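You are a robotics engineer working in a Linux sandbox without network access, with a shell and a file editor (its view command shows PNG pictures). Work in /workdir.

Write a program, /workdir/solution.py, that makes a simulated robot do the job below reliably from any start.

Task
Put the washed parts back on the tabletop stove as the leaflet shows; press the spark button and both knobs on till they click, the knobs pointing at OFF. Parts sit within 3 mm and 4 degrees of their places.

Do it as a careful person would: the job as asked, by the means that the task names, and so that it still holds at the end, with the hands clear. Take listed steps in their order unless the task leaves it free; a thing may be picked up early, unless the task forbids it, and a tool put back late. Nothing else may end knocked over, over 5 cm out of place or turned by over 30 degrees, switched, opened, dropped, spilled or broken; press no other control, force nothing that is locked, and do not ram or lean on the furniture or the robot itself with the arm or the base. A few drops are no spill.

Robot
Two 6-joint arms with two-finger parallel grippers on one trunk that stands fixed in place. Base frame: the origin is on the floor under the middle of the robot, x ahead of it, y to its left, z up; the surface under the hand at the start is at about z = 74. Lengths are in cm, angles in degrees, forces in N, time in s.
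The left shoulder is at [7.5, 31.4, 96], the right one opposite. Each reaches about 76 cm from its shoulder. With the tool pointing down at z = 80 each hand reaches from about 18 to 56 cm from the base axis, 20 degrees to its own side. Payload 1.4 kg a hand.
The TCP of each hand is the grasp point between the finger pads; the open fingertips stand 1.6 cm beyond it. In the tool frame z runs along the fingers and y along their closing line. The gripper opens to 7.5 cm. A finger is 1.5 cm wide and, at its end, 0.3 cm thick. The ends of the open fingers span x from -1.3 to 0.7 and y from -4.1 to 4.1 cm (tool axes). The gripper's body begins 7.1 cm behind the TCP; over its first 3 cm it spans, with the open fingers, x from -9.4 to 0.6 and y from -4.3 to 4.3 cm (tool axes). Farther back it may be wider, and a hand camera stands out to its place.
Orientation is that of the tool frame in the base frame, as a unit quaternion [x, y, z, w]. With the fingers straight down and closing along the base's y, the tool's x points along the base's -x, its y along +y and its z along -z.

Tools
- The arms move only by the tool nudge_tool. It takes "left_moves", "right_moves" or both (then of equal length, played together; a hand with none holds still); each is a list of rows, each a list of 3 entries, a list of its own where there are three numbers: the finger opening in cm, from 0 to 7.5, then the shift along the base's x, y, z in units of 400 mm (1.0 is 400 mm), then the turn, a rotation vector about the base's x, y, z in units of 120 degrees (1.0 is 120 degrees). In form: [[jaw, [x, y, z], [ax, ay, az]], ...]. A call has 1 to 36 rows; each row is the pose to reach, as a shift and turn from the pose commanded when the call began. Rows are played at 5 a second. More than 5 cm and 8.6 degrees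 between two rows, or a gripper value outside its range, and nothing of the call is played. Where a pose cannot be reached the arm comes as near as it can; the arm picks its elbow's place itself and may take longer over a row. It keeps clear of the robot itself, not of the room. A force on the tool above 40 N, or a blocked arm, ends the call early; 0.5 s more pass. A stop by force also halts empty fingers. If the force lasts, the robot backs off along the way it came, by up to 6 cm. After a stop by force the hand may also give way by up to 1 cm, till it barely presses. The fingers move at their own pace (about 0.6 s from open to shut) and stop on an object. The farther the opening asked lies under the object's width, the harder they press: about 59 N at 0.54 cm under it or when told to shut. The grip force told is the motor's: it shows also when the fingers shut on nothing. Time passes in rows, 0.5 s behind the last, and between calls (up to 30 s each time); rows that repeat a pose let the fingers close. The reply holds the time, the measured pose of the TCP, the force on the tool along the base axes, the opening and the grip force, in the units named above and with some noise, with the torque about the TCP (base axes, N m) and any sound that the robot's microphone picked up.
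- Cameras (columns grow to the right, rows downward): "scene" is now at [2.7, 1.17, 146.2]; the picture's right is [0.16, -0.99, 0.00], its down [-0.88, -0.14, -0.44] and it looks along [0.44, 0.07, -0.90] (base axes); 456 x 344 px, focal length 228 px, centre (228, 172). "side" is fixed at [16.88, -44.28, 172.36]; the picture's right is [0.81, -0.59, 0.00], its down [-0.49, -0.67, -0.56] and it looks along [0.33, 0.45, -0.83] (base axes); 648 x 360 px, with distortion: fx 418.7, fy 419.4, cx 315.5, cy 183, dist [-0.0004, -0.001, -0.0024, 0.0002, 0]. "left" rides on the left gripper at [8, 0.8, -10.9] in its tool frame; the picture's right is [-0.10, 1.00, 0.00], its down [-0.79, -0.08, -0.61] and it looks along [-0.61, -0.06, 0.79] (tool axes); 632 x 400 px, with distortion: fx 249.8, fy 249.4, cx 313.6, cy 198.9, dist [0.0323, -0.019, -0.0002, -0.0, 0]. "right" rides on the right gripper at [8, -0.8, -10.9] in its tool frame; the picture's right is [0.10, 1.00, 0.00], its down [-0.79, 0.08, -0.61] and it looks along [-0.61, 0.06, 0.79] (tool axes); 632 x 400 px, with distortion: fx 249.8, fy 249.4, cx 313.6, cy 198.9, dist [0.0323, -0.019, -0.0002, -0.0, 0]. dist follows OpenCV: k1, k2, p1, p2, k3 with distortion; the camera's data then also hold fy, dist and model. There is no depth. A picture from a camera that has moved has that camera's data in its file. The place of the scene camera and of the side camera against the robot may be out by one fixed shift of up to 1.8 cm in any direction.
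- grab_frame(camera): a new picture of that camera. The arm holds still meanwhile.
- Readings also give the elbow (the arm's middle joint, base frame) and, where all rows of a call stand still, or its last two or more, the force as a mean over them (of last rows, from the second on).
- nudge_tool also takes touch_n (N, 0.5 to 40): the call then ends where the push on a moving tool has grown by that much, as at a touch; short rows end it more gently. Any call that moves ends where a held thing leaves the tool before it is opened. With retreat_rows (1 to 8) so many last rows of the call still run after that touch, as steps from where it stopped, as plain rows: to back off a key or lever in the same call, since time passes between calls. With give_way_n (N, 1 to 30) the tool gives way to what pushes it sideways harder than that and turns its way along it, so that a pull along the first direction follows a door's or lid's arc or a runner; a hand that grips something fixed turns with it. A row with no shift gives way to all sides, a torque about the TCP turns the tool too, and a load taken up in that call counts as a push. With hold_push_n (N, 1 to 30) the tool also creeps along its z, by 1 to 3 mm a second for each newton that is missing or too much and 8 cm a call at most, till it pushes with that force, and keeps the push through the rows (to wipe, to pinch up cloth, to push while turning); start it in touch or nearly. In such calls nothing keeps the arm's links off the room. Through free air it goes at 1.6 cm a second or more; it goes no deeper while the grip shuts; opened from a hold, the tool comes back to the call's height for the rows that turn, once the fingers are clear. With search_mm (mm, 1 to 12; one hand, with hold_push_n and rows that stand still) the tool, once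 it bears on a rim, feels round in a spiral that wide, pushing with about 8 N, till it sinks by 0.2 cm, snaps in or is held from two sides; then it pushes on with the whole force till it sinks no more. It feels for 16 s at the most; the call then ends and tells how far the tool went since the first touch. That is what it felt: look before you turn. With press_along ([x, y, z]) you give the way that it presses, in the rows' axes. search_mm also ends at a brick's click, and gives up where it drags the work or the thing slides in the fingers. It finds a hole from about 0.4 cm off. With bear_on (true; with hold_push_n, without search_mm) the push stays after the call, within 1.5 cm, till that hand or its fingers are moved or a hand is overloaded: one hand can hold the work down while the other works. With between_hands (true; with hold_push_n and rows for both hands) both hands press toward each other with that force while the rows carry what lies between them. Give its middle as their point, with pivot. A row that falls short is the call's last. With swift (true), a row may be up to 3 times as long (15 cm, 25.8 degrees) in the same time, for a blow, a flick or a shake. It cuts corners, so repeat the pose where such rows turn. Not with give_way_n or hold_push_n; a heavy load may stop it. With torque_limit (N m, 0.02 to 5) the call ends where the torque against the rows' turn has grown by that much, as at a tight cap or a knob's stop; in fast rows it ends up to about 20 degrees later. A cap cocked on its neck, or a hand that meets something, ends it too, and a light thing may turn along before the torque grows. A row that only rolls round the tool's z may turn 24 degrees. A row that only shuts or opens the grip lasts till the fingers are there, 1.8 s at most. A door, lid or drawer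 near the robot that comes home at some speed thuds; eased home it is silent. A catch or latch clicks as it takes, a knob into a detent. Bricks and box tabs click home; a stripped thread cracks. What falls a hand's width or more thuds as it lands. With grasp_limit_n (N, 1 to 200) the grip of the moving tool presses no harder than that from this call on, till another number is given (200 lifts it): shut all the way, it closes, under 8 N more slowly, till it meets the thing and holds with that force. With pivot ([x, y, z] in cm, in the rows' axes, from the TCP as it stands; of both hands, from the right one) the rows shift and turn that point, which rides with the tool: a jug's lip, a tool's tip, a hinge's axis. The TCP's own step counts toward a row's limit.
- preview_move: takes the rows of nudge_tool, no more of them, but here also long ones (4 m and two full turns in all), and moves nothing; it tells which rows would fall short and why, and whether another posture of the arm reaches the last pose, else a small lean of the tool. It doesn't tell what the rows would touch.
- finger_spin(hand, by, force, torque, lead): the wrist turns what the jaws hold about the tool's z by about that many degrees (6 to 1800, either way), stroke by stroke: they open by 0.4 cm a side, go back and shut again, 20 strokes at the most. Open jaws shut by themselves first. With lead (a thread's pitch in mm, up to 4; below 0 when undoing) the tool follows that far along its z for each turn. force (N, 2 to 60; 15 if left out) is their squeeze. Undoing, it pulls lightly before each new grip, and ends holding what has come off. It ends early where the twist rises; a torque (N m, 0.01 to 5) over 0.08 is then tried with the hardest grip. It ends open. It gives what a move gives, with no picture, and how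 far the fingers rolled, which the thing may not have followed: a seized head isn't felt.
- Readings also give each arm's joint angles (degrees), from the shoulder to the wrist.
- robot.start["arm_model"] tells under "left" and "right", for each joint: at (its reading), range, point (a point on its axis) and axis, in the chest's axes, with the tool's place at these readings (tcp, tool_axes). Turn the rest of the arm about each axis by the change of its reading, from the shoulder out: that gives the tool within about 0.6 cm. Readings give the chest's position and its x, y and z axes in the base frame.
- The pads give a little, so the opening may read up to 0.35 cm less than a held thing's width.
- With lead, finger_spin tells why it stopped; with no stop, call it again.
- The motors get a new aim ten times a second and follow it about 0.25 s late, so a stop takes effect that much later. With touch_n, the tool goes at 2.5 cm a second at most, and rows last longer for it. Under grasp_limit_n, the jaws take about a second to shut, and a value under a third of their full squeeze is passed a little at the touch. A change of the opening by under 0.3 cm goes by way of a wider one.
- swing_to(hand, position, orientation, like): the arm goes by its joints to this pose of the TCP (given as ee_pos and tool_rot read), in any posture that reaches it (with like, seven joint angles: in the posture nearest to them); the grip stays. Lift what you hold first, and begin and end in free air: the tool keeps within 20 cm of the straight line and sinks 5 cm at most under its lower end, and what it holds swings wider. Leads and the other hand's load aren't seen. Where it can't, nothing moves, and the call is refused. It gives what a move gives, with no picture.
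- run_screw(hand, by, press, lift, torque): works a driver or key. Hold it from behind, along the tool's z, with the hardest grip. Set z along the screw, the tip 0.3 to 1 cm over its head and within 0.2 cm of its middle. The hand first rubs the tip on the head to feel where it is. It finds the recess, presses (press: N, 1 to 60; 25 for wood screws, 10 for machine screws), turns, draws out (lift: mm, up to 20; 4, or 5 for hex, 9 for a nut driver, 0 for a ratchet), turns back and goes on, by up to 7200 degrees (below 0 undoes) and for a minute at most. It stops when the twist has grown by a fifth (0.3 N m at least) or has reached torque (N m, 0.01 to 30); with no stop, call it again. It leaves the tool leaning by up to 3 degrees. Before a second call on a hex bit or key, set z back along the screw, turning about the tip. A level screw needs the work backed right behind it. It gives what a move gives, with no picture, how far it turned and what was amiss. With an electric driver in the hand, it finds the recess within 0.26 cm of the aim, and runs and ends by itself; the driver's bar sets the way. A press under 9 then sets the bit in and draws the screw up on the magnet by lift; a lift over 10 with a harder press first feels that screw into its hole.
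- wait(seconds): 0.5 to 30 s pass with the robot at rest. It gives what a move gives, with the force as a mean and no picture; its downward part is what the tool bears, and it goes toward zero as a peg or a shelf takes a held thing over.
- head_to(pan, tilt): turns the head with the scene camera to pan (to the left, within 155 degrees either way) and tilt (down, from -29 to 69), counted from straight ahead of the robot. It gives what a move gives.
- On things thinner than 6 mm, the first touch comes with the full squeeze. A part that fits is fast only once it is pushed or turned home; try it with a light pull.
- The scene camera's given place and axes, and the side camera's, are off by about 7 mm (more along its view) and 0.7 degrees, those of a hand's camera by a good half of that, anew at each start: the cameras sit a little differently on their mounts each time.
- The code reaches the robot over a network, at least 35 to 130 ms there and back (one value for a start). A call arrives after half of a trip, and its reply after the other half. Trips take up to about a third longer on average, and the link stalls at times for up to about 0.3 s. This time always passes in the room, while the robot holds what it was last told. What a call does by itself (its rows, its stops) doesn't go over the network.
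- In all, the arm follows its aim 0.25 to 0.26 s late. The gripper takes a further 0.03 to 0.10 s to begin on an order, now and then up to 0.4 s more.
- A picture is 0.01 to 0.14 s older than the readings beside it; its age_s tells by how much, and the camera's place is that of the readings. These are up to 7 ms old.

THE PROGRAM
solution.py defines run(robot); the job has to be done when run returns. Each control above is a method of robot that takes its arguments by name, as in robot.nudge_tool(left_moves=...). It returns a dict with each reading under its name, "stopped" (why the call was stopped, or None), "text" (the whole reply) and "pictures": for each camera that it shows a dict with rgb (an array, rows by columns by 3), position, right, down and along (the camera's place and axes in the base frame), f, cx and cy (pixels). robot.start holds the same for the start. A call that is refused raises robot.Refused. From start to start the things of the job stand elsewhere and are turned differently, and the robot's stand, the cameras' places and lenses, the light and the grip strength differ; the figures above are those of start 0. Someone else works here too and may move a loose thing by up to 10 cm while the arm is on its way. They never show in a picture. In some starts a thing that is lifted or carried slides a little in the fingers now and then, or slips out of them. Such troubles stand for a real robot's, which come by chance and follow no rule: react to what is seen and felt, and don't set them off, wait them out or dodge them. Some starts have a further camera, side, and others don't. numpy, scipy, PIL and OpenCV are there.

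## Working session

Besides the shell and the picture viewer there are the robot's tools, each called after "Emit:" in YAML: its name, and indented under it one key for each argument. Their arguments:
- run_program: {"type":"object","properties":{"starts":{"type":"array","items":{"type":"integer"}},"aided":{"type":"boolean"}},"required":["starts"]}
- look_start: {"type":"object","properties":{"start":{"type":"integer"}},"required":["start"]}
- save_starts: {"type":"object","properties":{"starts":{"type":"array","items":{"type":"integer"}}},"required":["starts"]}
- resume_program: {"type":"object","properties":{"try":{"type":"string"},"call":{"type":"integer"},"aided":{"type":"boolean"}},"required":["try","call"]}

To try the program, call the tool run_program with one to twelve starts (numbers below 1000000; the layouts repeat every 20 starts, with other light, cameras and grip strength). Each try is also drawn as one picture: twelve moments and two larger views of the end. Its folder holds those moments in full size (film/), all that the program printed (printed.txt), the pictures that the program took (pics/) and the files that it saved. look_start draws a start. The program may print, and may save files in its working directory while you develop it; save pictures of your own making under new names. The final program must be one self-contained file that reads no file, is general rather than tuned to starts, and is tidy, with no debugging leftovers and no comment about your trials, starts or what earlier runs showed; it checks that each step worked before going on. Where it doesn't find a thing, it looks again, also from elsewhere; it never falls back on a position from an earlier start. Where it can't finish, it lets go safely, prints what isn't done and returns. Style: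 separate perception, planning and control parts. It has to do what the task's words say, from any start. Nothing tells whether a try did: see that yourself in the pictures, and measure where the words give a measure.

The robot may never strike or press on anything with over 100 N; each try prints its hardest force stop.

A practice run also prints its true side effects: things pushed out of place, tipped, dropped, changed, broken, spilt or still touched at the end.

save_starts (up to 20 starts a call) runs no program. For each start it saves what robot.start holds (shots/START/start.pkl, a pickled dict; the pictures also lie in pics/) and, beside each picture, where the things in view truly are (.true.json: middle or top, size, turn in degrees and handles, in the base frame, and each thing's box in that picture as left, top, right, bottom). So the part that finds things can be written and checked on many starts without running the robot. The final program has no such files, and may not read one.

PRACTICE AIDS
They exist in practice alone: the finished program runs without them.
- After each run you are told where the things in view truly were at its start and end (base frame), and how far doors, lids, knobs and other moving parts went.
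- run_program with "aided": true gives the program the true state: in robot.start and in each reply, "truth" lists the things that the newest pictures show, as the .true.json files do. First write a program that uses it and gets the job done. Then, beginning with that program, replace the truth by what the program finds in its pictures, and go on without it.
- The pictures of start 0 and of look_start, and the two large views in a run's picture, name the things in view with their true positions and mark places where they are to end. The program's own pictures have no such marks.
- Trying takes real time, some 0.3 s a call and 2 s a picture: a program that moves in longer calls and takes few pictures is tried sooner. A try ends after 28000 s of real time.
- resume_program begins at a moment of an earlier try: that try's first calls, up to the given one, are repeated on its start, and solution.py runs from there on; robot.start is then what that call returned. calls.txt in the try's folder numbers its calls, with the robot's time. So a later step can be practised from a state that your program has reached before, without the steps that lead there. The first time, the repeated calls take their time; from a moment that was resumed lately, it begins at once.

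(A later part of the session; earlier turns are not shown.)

Emit:
run_program:
  starts: [50,51,53,58,59,57,40,42,43,44,45,46]
  aided: true

```text
start 50: the program ran to its end; ended at 843 s after 193 calls; force stops 0; side effects: none; picture: runs/016_start50/film.png
truly, at the start (base frame, cm): tabletop stove middle [50.7, 8.0, 78.3], turned -90.0 degrees; drip pan middle [61.9, 48.2, 75.3], turned -89.0 degrees; pan support middle [42.6, 48.0, 77.3], turned -89.0 degrees; large burner head middle [66.0, 33.5, 75.7], turned -89.0 degrees; large flame ring middle [52.2, -17.0, 75.2], turned -122.0 degrees; large burner cap middle [48.0, 33.3, 75.3], turned -89.0 degrees; drip pan middle [73.1, -30.2, 75.1], turned -151.0 degrees; pan support middle [41.4, -33.9, 77.3], turned -87.0 degrees; small burner head middle [68.5, -3.5, 75.1], turned -5.0 degrees; small flame ring middle [57.0, 33.4, 75.2], turned -89.0 degrees; small burner cap middle [43.3, -16.4, 75.3], turned -46.0 degrees; stove knob middle [39.0, 33.3, 76.0], turned -89.0 degrees; stove knob middle [33.7, -22.9, 76.0], turned -74.0 degrees; spark button middle [50.8, -25.8, 75.6], turned -87.0 degrees; teal draining board middle [52.4, 42.4, 74.3], turned -89.0 degrees; green draining board middle [50.9, -27.6, 74.3], turned -87.0 degrees
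truly, at the end (base frame, cm): tabletop stove middle [50.7, 8.0, 78.3], turned -90.0 degrees; drip pan middle [54.1, 17.6, 81.3], turned -86.0 degrees; pan support middle [42.6, 48.0, 77.3], turned -89.0 degrees; large burner head middle [54.1, 17.6, 82.5], turned -80.0 degrees; large flame ring middle [52.2, -17.0, 75.2], turned -122.0 degrees; large burner cap middle [48.0, 33.3, 75.3], turned -89.0 degrees; drip pan middle [53.9, -1.5, 81.3], turned -157.0 degrees; pan support middle [41.4, -33.9, 77.3], turned -87.0 degrees; small burner head middle [68.5, -3.5, 75.1], turned -5.0 degrees; small flame ring middle [57.0, 33.4, 75.2], turned -89.0 degrees; small burner cap middle [43.3, -16.4, 75.3], turned -46.0 degrees; stove knob middle [39.0, 33.3, 76.0], turned -89.0 degrees; stove knob middle [33.7, -22.9, 76.0], turned -74.0 degrees; spark button middle [50.8, -25.8, 75.6], turned -87.0 degrees; teal draining board middle [52.4, 42.4, 74.3], turned -89.0 degrees; green draining board middle [50.9, -27.6, 74.3], turned -87.0 degrees
[141] the small burner head is not where it was; trying again
[147] the small burner head is out of reach; trying again
[150] the small burner head is out of reach; trying again
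[153] the small burner head is out of reach; trying again
[156] the small burner head is out of reach; trying again
[159] the small burner head is out of reach; trying again
[164] the small burner head is not where it was; trying again
[170] the small burner head is not where it was; trying again
[176] the small burner head is out of reach; trying again
[179] the small burner head is out of reach; trying again
[182] the small burner head is out of reach; trying again
[185] the small burner head is out of reach; trying again
[188] the small burner head is out of reach; trying again
[191] the small burner head is out of reach; trying again
[194] Not done: right small burner head, left large flame ring, right small flame ring, left large burner cap, right small burner cap, left pan support, right pan support, left stove knob, right stove knob, spark button.

start 51: the program ran to its end; ended at 748 s after 357 calls; force stops 0; side effects: none; picture: runs/016_start51/film.png
truly, at the start (base frame, cm): tabletop stove middle [40.7, 8.0, 78.3], turned -90.0 degrees; drip pan middle [51.6, 48.0, 75.3], turned -92.0 degrees; pan support middle [32.3, 48.7, 77.3], turned -92.0 degrees; large burner head middle [55.1, 33.2, 75.7], turned -92.0 degrees; large flame ring middle [45.6, -18.2, 75.2], turned -90.0 degrees; large burner cap middle [37.1, 33.8, 75.3], turned -92.0 degrees; drip pan middle [58.8, -33.7, 75.3], turned -156.0 degrees; pan support middle [31.3, -32.9, 77.3], turned -90.0 degrees; small burner head middle [43.0, -34.4, 75.7], turned 94.0 degrees; small flame ring middle [46.1, 33.5, 75.2], turned -92.0 degrees; small burner cap middle [60.5, -20.3, 74.7], turned 1.0 degrees; stove knob middle [24.6, 31.0, 76.0], turned 147.0 degrees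; stove knob middle [28.8, -14.5, 76.0], turned 97.0 degrees; spark button middle [44.9, -29.3, 75.6], turned 71.0 degrees; green draining board middle [41.1, -27.2, 74.3], turned -90.0 degrees; teal draining board middle [41.9, 42.7, 74.3], turned -92.0 degrees
truly, at the end (base frame, cm): tabletop stove middle [40.7, 8.0, 78.3], turned -90.0 degrees; drip pan middle [44.0, 17.4, 81.3], turned -112.0 degrees; pan support middle [43.9, 17.6, 83.6], turned -180.0 degrees; large burner head middle [44.0, 17.5, 82.5], turned -122.0 degrees; large flame ring middle [44.0, 17.5, 83.6], turned -10.0 degrees; large burner cap middle [44.0, 17.5, 84.4], turned -122.0 degrees; drip pan middle [44.0, -1.5, 81.3], turned -164.0 degrees; pan support middle [44.1, -1.5, 83.6], turned 0.0 degrees; small burner head middle [44.0, -1.5, 82.5], turned 114.0 degrees; small flame ring middle [44.0, -1.4, 83.6], turned -142.0 degrees; small burner cap middle [44.0, -1.4, 84.4], turned 30.0 degrees; stove knob middle [31.2, 17.5, 82.0], turned -89.0 degrees; stove knob middle [31.2, -1.5, 82.0], turned -89.0 degrees; spark button middle [31.2, 8.0, 81.6], turned 130.0 degrees; teal draining board middle [41.9, 42.7, 74.3], turned -92.0 degrees; green draining board middle [41.1, -27.2, 74.3], turned -90.0 degrees
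[358] All parts are in their places.

start 53: the program ran to its end; ended at 629 s after 315 calls; force stops 0; side effects: none; picture: runs/016_start53/film.png
truly, at the start (base frame, cm): tabletop stove middle [35.6, 3.0, 78.3], turned -90.0 degrees; drip pan middle [46.8, 44.0, 75.3], turned -89.0 degrees; pan support middle [27.5, 43.6, 77.3], turned -89.0 degrees; large burner head middle [51.2, 29.4, 75.7], turned -89.0 degrees; large flame ring middle [29.1, -24.2, 75.2], turned -125.0 degrees; large burner cap middle [33.2, 29.1, 75.3], turned -89.0 degrees; drip pan middle [44.2, -39.2, 75.3], turned -92.0 degrees; pan support middle [27.9, -46.8, 77.3], turned 84.0 degrees; small burner head middle [57.6, -35.9, 75.1], turned 126.0 degrees; small flame ring middle [42.2, 29.2, 75.2], turned -89.0 degrees; small burner cap middle [21.3, -20.2, 75.3], turned 79.0 degrees; stove knob middle [24.5, 31.6, 76.0], turned -10.0 degrees; stove knob middle [21.0, -26.9, 76.0], turned -72.0 degrees; spark button middle [35.0, -31.4, 75.6], turned -92.0 degrees; green draining board middle [34.9, -33.2, 74.3], turned -92.0 degrees; teal draining board middle [37.5, 38.1, 74.3], turned -89.0 degrees
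truly, at the end (base frame, cm): tabletop stove middle [35.6, 3.0, 78.3], turned -90.0 degrees; drip pan middle [38.9, 12.6, 81.3], turned -141.0 degrees; pan support middle [38.9, 12.5, 83.6], turned -180.0 degrees; large burner head middle [38.9, 12.5, 82.5], turned -138.0 degrees; large flame ring middle [38.9, 12.5, 83.6], turned -135.0 degrees; large burner cap middle [38.9, 12.6, 84.4], turned -118.0 degrees; drip pan middle [39.0, -6.4, 81.3], turned -37.0 degrees; pan support middle [39.1, -6.5, 83.6], turned -180.0 degrees; small burner head middle [38.9, -6.5, 82.5], turned 176.0 degrees; small flame ring middle [38.9, -6.5, 83.6], turned -138.0 degrees; small burner cap middle [38.9, -6.5, 84.4], turned 100.0 degrees; stove knob middle [26.2, 12.5, 82.0], turned -89.0 degrees; stove knob middle [26.2, -6.5, 82.0], turned -90.0 degrees; spark button middle [26.2, 3.0, 81.6], turned -31.0 degrees; teal draining board middle [37.5, 38.1, 74.3], turned -89.0 degrees; green draining board middle [34.9, -33.2, 74.3], turned -92.0 degrees
[316] All parts are in their places.

start 58: the program ran to its end; ended at 798 s after 379 calls; force stops 0; side effects: none; picture: runs/016_start58/film.png
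truly, at the start (base frame, cm): tabletop stove middle [40.6, 8.0, 78.3], turned -90.0 degrees; drip pan middle [50.6, 48.9, 75.3], turned -90.0 degrees; pan support middle [31.3, 48.9, 77.3], turned -90.0 degrees; large burner head middle [54.6, 34.2, 75.7], turned -90.0 degrees; large flame ring middle [47.0, -15.7, 75.2], turned -173.0 degrees; large burner cap middle [36.6, 34.2, 75.3], turned -90.0 degrees; drip pan middle [59.5, -36.2, 75.2], turned -23.0 degrees; pan support middle [37.8, -41.7, 77.2], turned -161.0 degrees; small burner head middle [62.8, -19.1, 75.1], turned -71.0 degrees; small flame ring middle [45.6, 34.2, 75.2], turned -90.0 degrees; small burner cap middle [40.7, -24.5, 75.3], turned 84.0 degrees; stove knob middle [24.2, 36.9, 76.0], turned 63.0 degrees; stove knob middle [29.0, -15.2, 76.0], turned 67.0 degrees; spark button middle [46.9, -22.2, 75.6], turned 73.0 degrees; green draining board middle [41.1, -27.2, 74.3], turned -90.0 degrees; teal draining board middle [41.1, 43.2, 74.3], turned -90.0 degrees
truly, at the end (base frame, cm): tabletop stove middle [40.6, 8.0, 78.3], turned -90.0 degrees; drip pan middle [44.1, 17.4, 81.3], turned -149.0 degrees; pan support middle [44.0, 17.5, 83.6], turned 180.0 degrees; large burner head middle [44.0, 17.5, 82.5], turned -120.0 degrees; large flame ring middle [44.1, 17.5, 83.6], turned -55.0 degrees; large burner cap middle [44.0, 17.5, 84.4], turned -120.0 degrees; drip pan middle [44.0, -1.5, 81.3], turned -29.0 degrees; pan support middle [44.0, -1.3, 83.6], turned -90.0 degrees; small burner head middle [44.0, -1.5, 82.5], turned -41.0 degrees; small flame ring middle [44.0, -1.5, 83.6], turned -141.0 degrees; small burner cap middle [44.0, -1.5, 84.4], turned 114.0 degrees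; stove knob middle [31.2, 17.5, 82.0], turned -89.0 degrees; stove knob middle [31.2, -1.5, 82.0], turned -89.0 degrees; spark button middle [31.2, 8.0, 81.6], turned 113.0 degrees; teal draining board middle [41.1, 43.2, 74.3], turned -90.0 degrees; green draining board middle [41.1, -27.2, 74.3], turned -90.0 degrees
[145] the large flame ring has slipped from the fingers; trying again
[380] All parts are in their places.

start 59: the program ran to its end; ended at 730 s after 346 calls; force stops 0; side effects: none; picture: runs/016_start59/film.png
truly, at the start (base frame, cm): tabletop stove middle [40.6, 12.8, 78.3], turned -90.0 degrees; drip pan middle [50.6, 53.9, 75.3], turned -90.0 degrees; pan support middle [31.3, 53.9, 77.3], turned -90.0 degrees; large burner head middle [54.6, 39.2, 75.7], turned -90.0 degrees; large flame ring middle [42.3, -17.0, 75.2], turned -87.0 degrees; large burner cap middle [24.4, 42.0, 75.3], turned -81.0 degrees; drip pan middle [58.5, -35.8, 75.2], turned -161.0 degrees; pan support middle [31.0, -29.6, 77.3], turned -91.0 degrees; small burner head middle [67.0, -15.2, 75.1], turned 131.0 degrees; small flame ring middle [45.6, 39.2, 75.2], turned -90.0 degrees; small burner cap middle [33.9, -16.5, 75.3], turned -30.0 degrees; stove knob middle [23.1, 33.3, 75.7], turned 2.0 degrees; stove knob middle [27.6, -14.9, 76.0], turned -91.0 degrees; spark button middle [41.0, -22.3, 75.6], turned -91.0 degrees; green draining board middle [40.9, -24.1, 74.3], turned -91.0 degrees; teal draining board middle [41.1, 48.2, 74.3], turned -90.0 degrees
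truly, at the end (base frame, cm): tabletop stove middle [40.6, 12.8, 78.3], turned -90.0 degrees; drip pan middle [43.9, 22.1, 81.3], turned -156.0 degrees; pan support middle [43.9, 22.2, 83.6], turned -180.0 degrees; large burner head middle [43.9, 22.3, 82.5], turned -110.0 degrees; large flame ring middle [43.9, 22.3, 83.6], turned -7.0 degrees; large burner cap middle [43.9, 22.3, 84.4], turned 169.0 degrees; drip pan middle [44.1, 3.4, 81.3], turned -116.0 degrees; pan support middle [44.0, 3.4, 83.6], turned 0.0 degrees; small burner head middle [43.9, 3.3, 82.5], turned 161.0 degrees; small flame ring middle [43.9, 3.3, 83.6], turned -140.0 degrees; small burner cap middle [44.0, 3.3, 84.4], turned -19.0 degrees; stove knob middle [31.1, 22.2, 82.0], turned -89.0 degrees; stove knob middle [31.2, 3.2, 82.0], turned -90.0 degrees; spark button middle [31.2, 12.7, 81.6], turned -61.0 degrees; teal draining board middle [41.1, 48.2, 74.3], turned -90.0 degrees; green draining board middle [40.9, -24.1, 74.3], turned -91.0 degrees
[347] All parts are in their places.

start 57: the program ran to its end; ended at 902 s after 435 calls; force stops 0; side effects: none; picture: runs/016_start57/film.png
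truly, at the start (base frame, cm): tabletop stove middle [45.6, 13.0, 78.3], turned -90.0 degrees; drip pan middle [55.6, 53.9, 75.3], turned -90.0 degrees; pan support middle [36.3, 53.9, 77.3], turned -90.0 degrees; large burner head middle [59.6, 39.2, 75.7], turned -90.0 degrees; large flame ring middle [49.5, -14.4, 75.2], turned -90.0 degrees; large burner cap middle [41.6, 39.2, 75.3], turned -90.0 degrees; drip pan middle [63.2, -32.4, 75.3], turned 54.0 degrees; pan support middle [34.6, -33.3, 77.3], turned 82.0 degrees; small burner head middle [70.5, -14.6, 75.1], turned -109.0 degrees; small flame ring middle [50.6, 39.2, 75.2], turned -90.0 degrees; small burner cap middle [29.6, -19.3, 75.3], turned 97.0 degrees; stove knob middle [33.9, 42.9, 76.0], turned -129.0 degrees; stove knob middle [32.1, -11.6, 76.0], turned 143.0 degrees; spark button middle [52.3, -19.7, 75.6], turned 95.0 degrees; green draining board middle [45.1, -23.5, 74.3], turned -90.0 degrees
truly, at the end (base frame, cm): tabletop stove middle [45.6, 13.0, 78.3], turned -90.0 degrees; drip pan middle [48.9, 22.6, 81.3], turned -169.0 degrees; pan support middle [49.0, 22.5, 83.6], turned -180.0 degrees; large burner head middle [49.0, 22.6, 82.5], turned -110.0 degrees; large flame ring middle [49.0, 22.5, 83.6], turned 30.0 degrees; large burner cap middle [48.9, 22.5, 84.4], turned -121.0 degrees; drip pan middle [49.0, 3.5, 81.3], turned 126.0 degrees; pan support middle [49.0, 3.6, 83.6], turned 180.0 degrees; small burner head middle [49.0, 3.6, 82.5], turned -80.0 degrees; small flame ring middle [49.0, 3.6, 83.6], turned -131.0 degrees; small burner cap middle [49.0, 3.5, 84.4], turned 127.0 degrees; stove knob middle [36.2, 22.5, 82.0], turned -89.0 degrees; stove knob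 middle [36.2, 3.5, 82.0], turned -88.0 degrees; spark button middle [36.2, 13.0, 81.6], turned 134.0 degrees; teal draining board middle [46.1, 48.2, 74.3], turned -90.0 degrees; green draining board middle [45.1, -23.5, 74.3], turned -90.0 degrees
[41] the drip pan has slipped from the fingers; trying again
[436] All parts are in their places.

start 40: the program ran to its end; ended at 1099 s after 434 calls; force stops 0; side effects: none; picture: runs/016_start40/film.png
truly, at the start (base frame, cm): tabletop stove middle [43.8, 12.5, 78.3], turned -90.0 degrees; drip pan middle [55.5, 53.6, 75.3], turned -92.0 degrees; pan support middle [36.2, 54.3, 77.3], turned -92.0 degrees; large burner head middle [59.0, 38.8, 75.7], turned -92.0 degrees; large flame ring middle [51.5, -36.5, 75.1], turned 146.0 degrees; large burner cap middle [41.0, 39.4, 75.3], turned -92.0 degrees; drip pan middle [65.3, -30.0, 75.2], turned -91.0 degrees; pan support middle [34.8, -32.9, 77.3], turned 81.0 degrees; small burner head middle [64.4, -13.6, 75.5], turned 126.0 degrees; small flame ring middle [50.0, 39.1, 75.2], turned -92.0 degrees; small burner cap middle [49.8, -26.1, 75.3], turned -145.0 degrees; stove knob middle [33.4, 36.7, 76.0], turned 76.0 degrees; stove knob middle [29.1, -17.6, 76.0], turned -71.0 degrees; spark button middle [49.2, -19.7, 75.6], turned -35.0 degrees; green draining board middle [46.1, -22.2, 74.3], turned -90.0 degrees; teal draining board middle [45.8, 48.2, 74.3], turned -92.0 degrees
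truly, at the end (base frame, cm): tabletop stove middle [43.8, 12.5, 78.3], turned -90.0 degrees; drip pan middle [47.1, 22.0, 81.3], turned -81.0 degrees; pan support middle [47.1, 22.0, 83.6], turned 180.0 degrees; large burner head middle [47.2, 22.1, 82.5], turned -112.0 degrees; large flame ring middle [47.2, 22.0, 83.6], turned -90.0 degrees; large burner cap middle [47.2, 22.0, 84.4], turned -132.0 degrees; drip pan middle [47.1, 2.9, 81.3], turned -25.0 degrees; pan support middle [47.1, 3.0, 83.6], turned 90.0 degrees; small burner head middle [47.1, 3.0, 82.5], turned 161.0 degrees; small flame ring middle [47.1, 3.0, 83.6], turned -132.0 degrees; small burner cap middle [47.1, 3.0, 84.4], turned -114.0 degrees; stove knob middle [34.4, 22.0, 82.0], turned -89.0 degrees; stove knob middle [34.3, 3.0, 82.0], turned -91.0 degrees; spark button middle [34.4, 12.5, 81.6], turned 15.0 degrees; teal draining board middle [45.8, 48.2, 74.3], turned -92.0 degrees; green draining board middle [46.1, -22.2, 74.3], turned -90.0 degrees
[149] the small burner head cannot be taken as planned; trying again
[150] the small burner head is out of reach; trying again
[435] All parts are in their places.

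start 42: the program ran to its end; ended at 773 s after 385 calls; force stops 0; side effects: none; picture: runs/016_start42/film.png
truly, at the start (base frame, cm): tabletop stove middle [45.6, 3.0, 78.3], turned -90.0 degrees; drip pan middle [56.6, 43.4, 75.3], turned -91.0 degrees; pan support middle [37.3, 43.8, 77.3], turned -91.0 degrees; large burner head middle [60.3, 28.6, 75.7], turned -91.0 degrees; large flame ring middle [50.6, -23.2, 75.2], turned -90.0 degrees; large burner cap middle [42.3, 29.0, 75.3], turned -91.0 degrees; drip pan middle [53.8, -42.3, 75.3], turned -76.0 degrees; pan support middle [36.3, -37.9, 77.3], turned -90.0 degrees; small burner head middle [69.5, -27.7, 75.1], turned 7.0 degrees; small flame ring middle [51.3, 28.8, 75.2], turned -91.0 degrees; small burner cap middle [40.6, -26.8, 75.3], turned 33.0 degrees; stove knob middle [30.5, 26.3, 76.0], turned 70.0 degrees; stove knob middle [29.3, -20.7, 76.0], turned -30.0 degrees; spark button middle [46.1, -30.4, 75.6], turned -90.0 degrees; teal draining board middle [47.0, 37.9, 74.3], turned -91.0 degrees; green draining board middle [46.1, -32.2, 74.3], turned -90.0 degrees
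truly, at the end (base frame, cm): tabletop stove middle [45.6, 3.0, 78.3], turned -90.0 degrees; drip pan middle [49.0, 12.6, 81.3], turned -134.0 degrees; pan support middle [49.1, 12.6, 83.6], turned 180.0 degrees; large burner head middle [49.0, 12.5, 82.5], turned -122.0 degrees; large flame ring middle [49.0, 12.4, 83.6], turned -15.0 degrees; large burner cap middle [49.1, 12.5, 84.4], turned -111.0 degrees; drip pan middle [48.9, -6.6, 81.3], turned -50.0 degrees; pan support middle [49.0, -6.4, 83.6], turned 0.0 degrees; small burner head middle [49.0, -6.5, 82.5], turned 40.0 degrees; small flame ring middle [49.0, -6.5, 83.6], turned -120.0 degrees; small burner cap middle [48.9, -6.5, 84.4], turned 54.0 degrees; stove knob middle [36.2, 12.5, 82.0], turned -89.0 degrees; stove knob middle [36.2, -6.5, 82.0], turned -91.0 degrees; spark button middle [36.2, 3.0, 81.6], turned -40.0 degrees; teal draining board middle [47.0, 37.9, 74.3], turned -91.0 degrees; green draining board middle [46.1, -32.2, 74.3], turned -90.0 degrees
[266] the pan support has slipped from the fingers; trying again
[386] All parts are in their places.

start 43: the program ran to its end; ended at 901 s after 433 calls; force stops 0; side effects: none; picture: runs/016_start43/film.png
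truly, at the start (base frame, cm): tabletop stove middle [45.7, 18.0, 78.3], turned -90.0 degrees; drip pan middle [55.6, 58.9, 75.3], turned -90.0 degrees; pan support middle [36.3, 58.9, 77.3], turned -90.0 degrees; large burner head middle [59.6, 44.2, 75.7], turned -90.0 degrees; large flame ring middle [50.0, -7.3, 75.2], turned 63.0 degrees; large burner cap middle [41.6, 44.2, 75.3], turned -90.0 degrees; drip pan middle [54.6, -29.4, 75.3], turned 91.0 degrees; pan support middle [36.7, -23.4, 77.3], turned -92.0 degrees; small burner head middle [71.3, -13.2, 75.1], turned -39.0 degrees; small flame ring middle [50.6, 44.2, 75.2], turned -90.0 degrees; small burner cap middle [59.6, -8.0, 75.3], turned -103.0 degrees; stove knob middle [31.5, 45.6, 76.0], turned 147.0 degrees; stove knob middle [29.7, -7.1, 76.0], turned -82.0 degrees; spark button middle [41.8, -11.9, 75.6], turned -178.0 degrees; green draining board middle [46.7, -18.0, 74.3], turned -92.0 degrees; teal draining board middle [46.1, 53.2, 74.3], turned -90.0 degrees
truly, at the end (base frame, cm): tabletop stove middle [45.7, 18.0, 78.3], turned -90.0 degrees; drip pan middle [49.0, 27.4, 81.3], turned 156.0 degrees; pan support middle [49.1, 27.5, 83.6], turned 180.0 degrees; large burner head middle [49.0, 27.5, 82.5], turned -110.0 degrees; large flame ring middle [49.0, 27.5, 83.6], turned 63.0 degrees; large burner cap middle [49.0, 27.5, 84.4], turned -110.0 degrees; drip pan middle [48.9, 8.5, 81.3], turned 53.0 degrees; pan support middle [48.9, 8.5, 83.6], turned -90.0 degrees; small burner head middle [48.9, 8.5, 82.5], turned 19.0 degrees; small flame ring middle [49.0, 8.5, 83.6], turned -140.0 degrees; small burner cap middle [49.0, 8.6, 84.4], turned -83.0 degrees; stove knob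 middle [36.2, 27.5, 82.0], turned -89.0 degrees; stove knob middle [36.2, 8.5, 82.0], turned -89.0 degrees; spark button middle [36.2, 18.0, 81.6], turned -148.0 degrees; teal draining board middle [46.1, 53.2, 74.3], turned -90.0 degrees; green draining board middle [46.6, -18.0, 74.3], turned -92.0 degrees
[434] All parts are in their places.

start 44: the program ran to its end; ended at 1702 s after 559 calls; force stops 0; side effects: none; picture: runs/016_start44/film.png
truly, at the start (base frame, cm): tabletop stove middle [42.9, 2.3, 78.3], turned -88.0 degrees; drip pan middle [55.9, 43.8, 75.3], turned -88.0 degrees; pan support middle [36.6, 42.9, 77.3], turned -88.0 degrees; large burner head middle [60.5, 29.2, 75.7], turned -88.0 degrees; large flame ring middle [50.6, -23.2, 75.2], turned -90.0 degrees; large burner cap middle [42.6, 28.5, 75.3], turned -88.0 degrees; drip pan middle [57.0, -45.1, 75.3], turned 44.0 degrees; pan support middle [38.0, -39.1, 77.3], turned 88.0 degrees; small burner head middle [59.0, -29.8, 75.7], turned 5.0 degrees; small flame ring middle [51.6, 28.9, 75.2], turned -88.0 degrees; small burner cap middle [38.7, -24.9, 75.3], turned -170.0 degrees; stove knob middle [33.9, 30.4, 76.0], turned 140.0 degrees; stove knob middle [30.4, -24.9, 76.0], turned -126.0 degrees; spark button middle [49.0, -29.0, 75.6], turned -90.0 degrees; green draining board middle [46.1, -32.2, 74.3], turned -90.0 degrees; teal draining board middle [46.7, 37.7, 74.3], turned -88.0 degrees
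truly, at the end (base frame, cm): tabletop stove middle [42.9, 2.3, 78.3], turned -88.0 degrees; drip pan middle [46.0, 12.0, 81.3], turned -109.0 degrees; pan support middle [45.9, 12.0, 83.6], turned -178.0 degrees; large burner head middle [45.9, 11.9, 82.5], turned -128.0 degrees; large flame ring middle [45.9, 11.9, 83.6], turned 21.0 degrees; large burner cap middle [46.0, 11.9, 84.4], turned -115.0 degrees; drip pan middle [46.5, -7.0, 81.3], turned 124.0 degrees; pan support middle [46.6, -6.8, 83.6], turned 168.0 degrees; small burner head middle [46.5, -7.2, 82.5], turned 27.0 degrees; small flame ring middle [46.5, -7.2, 83.6], turned -125.0 degrees; small burner cap middle [46.5, -7.1, 84.4], turned 173.0 degrees; stove knob middle [33.9, 30.4, 76.0], turned 140.0 degrees; stove knob middle [30.4, -24.9, 76.0], turned -126.0 degrees; spark button middle [49.0, -29.0, 75.6], turned -89.0 degrees; teal draining board middle [46.7, 37.7, 74.3], turned -88.0 degrees; green draining board middle [46.1, -32.2, 74.3], turned -90.0 degrees
[81] the large burner head is not where it was; trying again
[280] the right pan support does not sit right; trying again
[293] the pan support has slipped from the fingers; trying again
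[559] no pan support was found
[560] Not done: right pan support, left stove knob, right stove knob, spark button.

start 45: the program ran to its end; ended at 1010 s after 486 calls; force stops 0; side effects: none; picture: runs/016_start45/film.png
truly, at the start (base frame, cm): tabletop stove middle [50.2, 7.7, 78.3], turned -91.0 degrees; drip pan middle [60.6, 48.9, 75.3], turned -90.0 degrees; pan support middle [41.3, 48.9, 77.3], turned -90.0 degrees; large burner head middle [64.6, 34.2, 75.7], turned -90.0 degrees; large flame ring middle [55.6, -18.6, 75.2], turned -86.0 degrees; large burner cap middle [46.6, 34.2, 75.3], turned -90.0 degrees; drip pan middle [65.7, -32.0, 75.3], turned -14.0 degrees; pan support middle [42.3, -34.3, 77.3], turned -86.0 degrees; small burner head middle [65.6, -16.1, 75.7], turned 96.0 degrees; small flame ring middle [55.6, 34.2, 75.2], turned -90.0 degrees; small burner cap middle [47.7, -20.6, 75.3], turned 47.0 degrees; stove knob middle [34.0, 36.1, 76.0], turned -134.0 degrees; stove knob middle [34.6, -22.8, 76.0], turned 61.0 degrees; spark button middle [51.6, -26.1, 75.6], turned -86.0 degrees; green draining board middle [51.7, -27.9, 74.3], turned -86.0 degrees; teal draining board middle [51.1, 43.2, 74.3], turned -90.0 degrees
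truly, at the end (base frame, cm): tabletop stove middle [50.2, 7.7, 78.3], turned -91.0 degrees; drip pan middle [53.8, 17.3, 81.3], turned -63.0 degrees; pan support middle [53.6, 17.2, 83.6], turned 179.0 degrees; large burner head middle [53.7, 17.2, 82.5], turned -101.0 degrees; large flame ring middle [53.7, 17.1, 83.6], turned -7.0 degrees; large burner cap middle [53.7, 17.2, 84.4], turned -111.0 degrees; drip pan middle [53.6, -1.8, 81.3], turned -12.0 degrees; pan support middle [53.6, -1.8, 83.6], turned -1.0 degrees; small burner head middle [53.5, -1.9, 82.5], turned 105.0 degrees; small flame ring middle [53.5, -1.8, 83.6], turned -120.0 degrees; small burner cap middle [53.5, -1.8, 84.4], turned 56.0 degrees; stove knob middle [40.9, 17.3, 82.0], turned -89.0 degrees; stove knob middle [40.7, -1.7, 82.0], turned -89.0 degrees; spark button middle [40.8, 7.8, 81.6], turned -47.0 degrees; teal draining board middle [51.1, 43.2, 74.3], turned -90.0 degrees; green draining board middle [51.7, -27.9, 74.3], turned -86.0 degrees
[315] the left pan support does not sit right; trying again
[434] the knob points another way; trying again
[487] All parts are in their places.

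start 46: the program ran to its end; ended at 786 s after 365 calls; force stops 0; side effects: none; picture: runs/016_start46/film.png
truly, at the start (base frame, cm): tabletop stove middle [45.7, 13.0, 78.3], turned -90.0 degrees; drip pan middle [55.6, 53.4, 75.3], turned -92.0 degrees; pan support middle [36.3, 54.0, 77.3], turned -92.0 degrees; large burner head middle [59.1, 38.6, 75.7], turned -92.0 degrees; large flame ring middle [46.8, -11.5, 75.2], turned -48.0 degrees; large burner cap middle [41.1, 39.2, 75.3], turned -92.0 degrees; drip pan middle [57.5, -35.3, 75.3], turned 93.0 degrees; pan support middle [34.7, -28.2, 77.3], turned 10.0 degrees; small burner head middle [59.6, -13.2, 75.7], turned -90.0 degrees; small flame ring middle [50.1, 38.9, 75.2], turned -92.0 degrees; small burner cap middle [70.6, -12.6, 74.7], turned -168.0 degrees; stove knob middle [33.7, 43.5, 76.0], turned -162.0 degrees; stove knob middle [35.7, -13.8, 76.0], turned -110.0 degrees; spark button middle [45.5, -23.7, 75.6], turned 91.0 degrees; green draining board middle [46.1, -22.2, 74.3], turned -90.0 degrees; teal draining board middle [45.9, 48.0, 74.3], turned -92.0 degrees
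truly, at the end (base frame, cm): tabletop stove middle [45.6, 13.0, 78.3], turned -90.0 degrees; drip pan middle [49.0, 22.6, 81.3], turned -169.0 degrees; pan support middle [48.9, 22.6, 83.6], turned -180.0 degrees; large burner head middle [49.0, 22.5, 82.5], turned -122.0 degrees; large flame ring middle [49.0, 22.5, 83.6], turned -38.0 degrees; large burner cap middle [49.0, 22.5, 84.4], turned -122.0 degrees; drip pan middle [49.1, 3.5, 81.3], turned 88.0 degrees; pan support middle [49.0, 3.4, 83.6], turned 0.0 degrees; small burner head middle [49.1, 3.5, 82.5], turned -70.0 degrees; small flame ring middle [49.1, 3.5, 83.6], turned -132.0 degrees; small burner cap middle [49.0, 3.5, 84.4], turned -149.0 degrees; stove knob middle [36.2, 22.5, 82.0], turned -89.0 degrees; stove knob middle [36.2, 3.5, 82.0], turned -91.0 degrees; spark button middle [36.2, 13.0, 81.6], turned 131.0 degrees; teal draining board middle [45.9, 48.0, 74.3], turned -92.0 degrees; green draining board middle [46.1, -22.2, 74.3], turned -90.0 degrees
[366] All parts are in their places.
```

```bash
cd /workdir && awk '/== right small burner head/{f=1} f' runs/016_start50/dev.txt | head -50 | cut -c1-175; echo; awk '/== right pan support/{f=1} f' runs/016_start44/dev.txt | head -75 | cut -c1-175
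```

```text
== right small burner head left cost inf lean 20 twist 0 from [68.9 -4.1 73.9] direct
== DRAG right [-0. -9.  0.] lean 58 slack 0.78
   pic 140 t360 r loc 0.85/685 [-0.0 -0.2 -0.1 | 0.15  0.09  0.19] 
     trk rner head 0.00,0.00/0 [ 0.0  0.0  0.0 | 0.00  0.00  0.00] at 68.91 -4.14 73.93 l0.3 y0.0 TRUE [68.5, -3.5] y-5.0 t0 z74.0 NOT THERE
   LOSE small burner head [68.9 -4.1 73.9] 11
!!!! the small burner head is not where it was; trying again
   pic 143 t369 r loc 0.92/1657 [-0.1  0.1  0.1 |-0.05  0.04 -0.00] 
     admit small burner head m1.26 at 68.9 -4.2 73.9 l0 TRUE [68.5, -3.5] y-5.0 t0 z74.0
   LOSE small burner head [68.9 -4.2 73.9] 4
   pic 146 t383 r loc 0.87/1821 [ 0.0 -0.1 -0.0 |-0.07 -0.01 -0.02] 
     admit small burner head m1.40 at 68.9 -4.0 74.1 l0 TRUE [68.5, -3.5] y-5.0 t0 z74.0
== right small burner head left cost inf lean 20 twist 0 from [68.9 -4.  74.1] direct
!!!! the small burner head is out of reach; trying again
   LOSE small burner head [68.9 -4.  74.1] 4
   pic 149 t416 r loc 0.85/1944 [ 0.0 -0.1 -0.1 |-0.00 -0.06 -0.01] 
     admit small burner head m1.36 at 68.9 -3.9 74.0 l0 TRUE [68.5, -3.5] y-5.0 t0 z74.0
== right small burner head left cost inf lean 20 twist 0 from [68.9 -3.9 74. ] direct
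!!!! the small burner head is out of reach; trying again
   LOSE small burner head [68.9 -3.9 74. ] 4
   pic 152 t448 r loc 0.86/1881 [ 0.0 -0.0  0.0 |-0.01  0.03  0.04] 
     admit small burner head m1.41 at 68.9 -4.0 74.0 l0 TRUE [68.5, -3.5] y-5.0 t0 z74.0
== right small burner head left cost inf lean 20 twist 0 from [68.9 -4.  74. ] direct
!!!! the small burner head is out of reach; trying again
   LOSE small burner head [68.9 -4.  74. ] 4
   pic 155 t481 r loc 0.87/1880 [ 0.0 -0.0  0.0 |-0.02 -0.03 -0.04] 
     admit small burner head m1.40 at 68.9 -4.0 74.1 l0 TRUE [68.5, -3.5] y-5.0 t0 z74.0
== right small burner head left cost inf lean 20 twist 0 from [68.9 -4.  74.1] direct
!!!! the small burner head is out of reach; trying again
   LOSE small burner head [68.9 -4.  74.1] 4
   pic 158 t514 r loc 0.87/1857 [ 0.0  0.0 -0.0 |-0.02  0.06  0.04] 
     admit small burner head m1.37 at 68.9 -4.0 74.0 l0 TRUE [68.5, -3.5] y-5.0 t0 z74.0
== right small burner head left cost inf lean 20 twist 0 from [68.9 -4.  74. ] direct
!!!! the small burner head is out of reach; trying again
   LOSE small burner head [68.9 -4.  74. ] 4
   pic 161 t547 r loc 0.87/1866 [ 0.0 -0.0 -0.0 | 0.02 -0.02  0.01] 
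     admit small burner head m1.43 at 68.9 -3.9 74.0 l0 TRUE [68.5, -3.5] y-5.0 t0 z74.0
== right small burner head left cost inf lean 20 twist 0 from [68.9 -3.9 74. ] direct
== DRAG right [-0. -8.  0.] lean 54 slack 0.76
   pic 163 t576 r loc 0.82/781 [-0.1 -0.0 -0.0 |-0.17  0.14 -0.11] 
     trk rner head 0.00,0.00/0 [ 0.0  0.0  0.0 | 0.00  0.00  0.00] at 68.88 -3.90 74.01 l0.1 y-0.0 TRUE [68.5, -3.5] y-5.0 t0 z74.0 NOT THERE
   LOSE small burner head [68.9 -3.9 74. ] 11
!!!! the small burner head is not where it was; trying again
   pic 166 t585 r loc 0.92/1641 [-0.0  0.0  0.1 |-0.03  0.03  0.02] 
     admit small burner head m1.33 at 68.9 -4.1 73.9 l0 TRUE [68.5, -3.5] y-5.0 t0 z74.0
== right small burner head left cost inf lean 20 twist 0 from [68.9 -4.1 73.9] direct
== DRAG right [-0. -9.  0.] lean 58 slack 0.82
   pic 169 t621 r loc 0.92/270 [-0.1  0.1  0.0 |-0.02  0.07 -0.03] 
     trk rner head 0.00,0.00/0 [ 0.0  0.0  0.0 | 0.00  0.00  0.00] at 68.90 -4.15 73.95 l0.2 y0.0 TRUE [68.5, -3.5] y-5.0 t0 z74.0 NOT THERE
   LOSE small burner head [68.9 -4.1 73.9] 11
!!!! the small burner head is not where it was; trying again

== right pan support right cost 0.1 lean 0 twist 90 from [ 38.4 -38.4  74.7] direct
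   pic 246 t495 r loc 0.00/0 [ 0.0  0.0  0.0 | 0.00  0.00  0.00] no stove
     trk n support 0.96,0.96/1071 [ 0.3  0.3 -0.1 | 0.07  0.01 -0.17] at 38.45 -38.37 74.57 l0.3 y43.3 TRUE [38.0, -39.1] y88.0 t0 z74.6 
   pic 248 t498 r loc 0.00/0 [ 0.0  0.0  0.0 | 0.00  0.00  0.00] no stove
     trk n support 0.96,0.96/1118 [ 0.1  0.0 -0.1 |-0.04 -0.03 -0.01] at 38.41 -38.41 74.56 l0.3 y43.3 TRUE [38.0, -39.1] y88.0 t0 z74.6 
   call 249 right {'touch_n': 10} F [-0.6, 0.4, 0.7] w 2.38 stopped: None heard None
   pic 250 t500 r loc 0.00/0 [ 0.0  0.0  0.0 | 0.00  0.00  0.00] no stove
     trk n support 0.97,0.97/1123 [-0.0  0.0  0.0 | 0.02  0.00 -0.00] at 38.42 -38.40 74.55 l0.3 y43.3 TRUE [38.0, -39.1] y88.0 t0 z74.6 
   jaws 0.0 -> 0.58
   pic 253 t503 r loc 0.00/0 [ 0.0  0.0  0.0 | 0.00  0.00  0.00] no stove
     trk n support 0.96,0.96/991 [-0.2 -0.3 -0.1 | 0.10 -0.02  0.11] at 38.22 -38.33 76.76 l0.6 y133.2 TRUE [37.8, -39.0] y88.0 t0 z76.7 
   pic 256 t510 r loc 0.86/2583 [ 0.0  0.0  0.0 |-0.06 -0.01 -0.01] 
     trk n support 0.94,0.94/991 [-0.1  0.1 -0.0 |-0.01  0.00  0.00] at 46.55 -6.24 86.32 l0.5 y-132.7 TRUE [46.4, -7.1] y-178.0 t0 z86.2 
   pic 258 t513 r loc 0.83/2413 [ 0.0 -0.1 -0.0 |-0.00  0.02 -0.01] 
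     trk n support 0.92,0.92/991 [-0.0  0.0  0.1 |-0.00  0.00 -0.01] at 46.65 -6.23 82.65 l0.3 y-132.6 TRUE [46.5, -7.1] y-178.0 t0 z82.6 
   call 263 right {'touch_n': 8} F [0.8, 0.9, 1.0] w 0.58 stopped: stopped in row 6 (right hand): the force on the tool changed by as much as  heard None
   pic 264 t521 r loc 0.84/2454 [-0.1 -0.0  0.1 |-0.07  0.02 -0.03] 
     trk n support 0.88,0.88/993 [-0.2 -0.5 -0.1 | 0.04 -0.03  0.04] at 46.96 -6.41 81.94 l1.1 y-132.7 TRUE [46.7, -7.2] y-178.0 t1 z81.7 
     misfit 0.27 1.04 1.1
   call 265 right {'hold_push_n': 5, 'press_along': [0, 0, -1]} F [0.9, 1.7, 5.0] w 0.58 stopped: None heard None
   pic 266 t527 r loc 0.83/2495 [-0.0 -0.1 -0.0 | 0.06 -0.03  0.03] 
     trk n support 0.89,0.89/993 [ 0.0 -0.1  0.0 | 0.00 -0.00  0.00] at 46.95 -6.41 81.86 l1.7 y-132.6 TRUE [46.7, -7.2] y-178.0 t2 z81.6 
     misfit 0.26 0.96 1.7
   call 267 right {'hold_push_n': 5, 'press_along': [0, 0, -1]} F [2.3, 0.8, 4.0] w 0.58 stopped: None heard None
   pic 268 t531 r loc 0.81/2479 [-0.0 -0.1 -0.1 | 0.10 -0.09  0.00] 
     trk n support 0.91,0.91/993 [-0.1 -0.0 -0.0 | 0.00 -0.00 -0.01] at 46.96 -6.38 81.79 l2.3 y-132.7 TRUE [46.7, -7.2] y-178.0 t2 z81.5 
     misfit 0.26 0.89 2.3
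   call 269 right {'hold_push_n': 5, 'press_along': [0, 0, -1]} F [2.2, -0.1, 3.7] w 0.58 stopped: None heard None
   pic 270 t537 r loc 0.84/2474 [-0.0 -0.1 -0.1 | 0.07 -0.07 -0.00] 
     trk n support 0.91,0.91/993 [-0.0 -0.0 -0.0 | 0.00 -0.00  0.00] at 46.95 -6.41 81.77 l2.8 y-132.7 TRUE [46.7, -7.2] y-178.0 t3 z81.3 
     misfit 0.26 0.87 2.8
   call 271 right {'hold_push_n': 5, 'press_along': [0, 0, -1]} F [3.5, -1.2, -1.1] w 0.58 stopped: None heard None
   pic 272 t542 r loc 0.72/2346 [ 0.0 -0.0 -0.1 | 0.01 -0.03 -0.01] 
     trk n support 0.92,0.92/780 [ 0.2  0.3  0.1 |-0.02  0.03 -0.01] at 46.47 -6.17 81.13 l1.9 y-132.9 TRUE [46.2, -7.0] y-178.0 t2 z80.9 
     misfit 0.28 0.23 1.9
   jaws 2.37 -> 2.39
   pic 275 t548 r loc 0.76/2548 [ 0.1  0.1  0.1 |-0.03  0.06  0.02] 
     trk n support 0.92,0.92/821 [-0.2 -0.1 -0.2 |-0.26  0.10  0.02] at 46.46 -6.18 80.92 l0.2 y-133.0 TRUE [46.3, -7.0] y-178.0 t0 z80.9 
     misfit 0.28 0.02 0.2
   pic 277 t552 r loc 0.68/3481 [-0.0  0.0  0.0 | 0.07 -0.05  0.01] 
     trk n support 0.93,0.93/1405 [ 0.0  0.1 -0.0 |-0.00 -0.01  0.03] at 46.46 -6.19 80.95 l0.2 y-133.0 TRUE [46.3, -7.0] y-178.0 t0 z80.9 
     misfit 0.28 0.05 0.3
   pic 279 t558 r loc 0.66/3058 [ 0.2  0.1  0.1 | 0.10 -0.02  0.01] 
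     trk n support 0.94,0.94/1315 [ 0.3  0.0  0.1 | 0.03  0.02 -0.07] at 46.48 -6.17 80.88 l0.2 y-132.9 TRUE [46.3, -7.0] y-178.0 t0 z80.9 
     misfit 0.26 -0.02 0.2
!!!! the right pan support does not sit right; trying again
== right pan support right cost 0.1 lean 0 twist 0 from [46.5 -6.2 80.9] direct
   pic 282 t564 r loc 0.77/2725 [-0.1 -0.0 -0.3 | 0.05 -0.14  0.02] 
     trk n support 0.91,0.91/878 [-0.3 -0.1 -0.1 |-0.02 -0.01  0.06] at 46.46 -6.18 80.94 l0.1 y-133.0 TRUE [46.3, -7.0] y-178.0 t0 z80.9 
   pic 284 t569 r loc 0.72/2537 [ 0.1 -0.0  0.1 |-0.02  0.02  0.04] 
     trk n support 0.92,0.92/891 [-0.1  0.1 -0.0 | 0.00 -0.02  0.01] at 46.47 -6.20 80.95 l0.2 y-133.0 TRUE [46.3, -7.0] y-178.0 t0 z80.9 
   call 285 right {'touch_n': 10} F [-1.5, -0.7, 0.5] w 2.42 stopped: None heard None
   pic 286 t573 r loc 0.72/2396 [ 0.0 -0.0  0.0 |-0.03  0.01 -0.02] 
     trk n support 0.90,0.90/861 [-0.0 -0.0 -0.0 |-0.01  0.01 -0.02] at 46.46 -6.20 80.93 l0.2 y-133.1 TRUE [46.3, -7.0] y-178.0 t0 z80.9 
   jaws 0.0 -> 0.54
   pic 289 t577 r loc 0.80/2404 [-0.1 -0.0  0.0 | 0.00  0.00 -0.06] 
     trk n support 0.92,0.92/1018 [ 0.2  0.0  0.0 | 0.06 -0.02  0.05] at 46.45 -6.23 83.05 l0.7 y-132.9 TRUE [46.3, -7.0] y-178.0 t1 z82.9 
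   pic 291 t581 r loc 0.76/2632 [ 0.1 -0.0  0.1 |-0.05  0.12 -0.01] 
     trk n support 0.29,0.71/1024 [-8.8  8.4 -0.1 |-1.51 -1.46 -4.82] at 45.33 -7.35 81.39 l12.0 y-132.4 TRUE [45.5, -7.8] y-178.0 t6 z80.9 
   call 292 right {} F [1.4, 1.6, 1.4] w 0.0 stopped: stopped in row 1 (right hand): the held thing left the tool; the commanded  heard None
!!!! the pan support has slipped from the fingers; trying again
   LOSE pan support [45.3 -7.4 81.4] 8
   jaws 2.37 -> 2.41
   pic 296 t588 r loc 0.76/3540 [ 0.0 -0.0  0.1 |-0.01  0.02  0.09] 
   pic 298 t598 r loc 0.82/1732 [-0.0 -0.1 -0.2 | 0.04 -0.10  0.03] 
   pic 301 t611 l loc 0.73/1797 [-0.1 -0.1  0.1 |-0.05  0.03  0.02] 
   pic 303 t623 l loc 0.85/779 [ 0.0 -0.0  0.1 | 0.04  0.05  0.01] 
   pic 305 t631 l loc 0.00/0 [ 0.0  0.0  0.0 | 0.00  0.00  0.00] no stove
   pic 307 t639 l loc 0.79/2865 [ 0.2  0.1 -0.1 |-0.04 -0.08  0.01] 
   pic 310 t654 r loc 0.00/0 [ 0.0  0.0  0.0 | 0.00  0.00  0.00] no stove
     admit spark button m1.47 at 49.5 -28.1 74.6 l0 TRUE [49.0, -29.0] y-89.0 t0 z74.6
   pic 312 t664 r loc 0.83/2182 [ 0.1 -0.0  0.1 |-0.08  0.05  0.06] 
     admit spark button m1.48 at 49.4 -28.2 74.6 l0 TRUE [49.0, -29.0] y-89.0 t0 z74.6
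   pic 314 t682 r loc 0.65/1488 [ 0.3 -0.1  0.1 | 0.05  0.10  0.17] 
   pic 316 t694 r loc 0.00/0 [ 0.0  0.0  0.0 | 0.00  0.00  0.00] no stove
```

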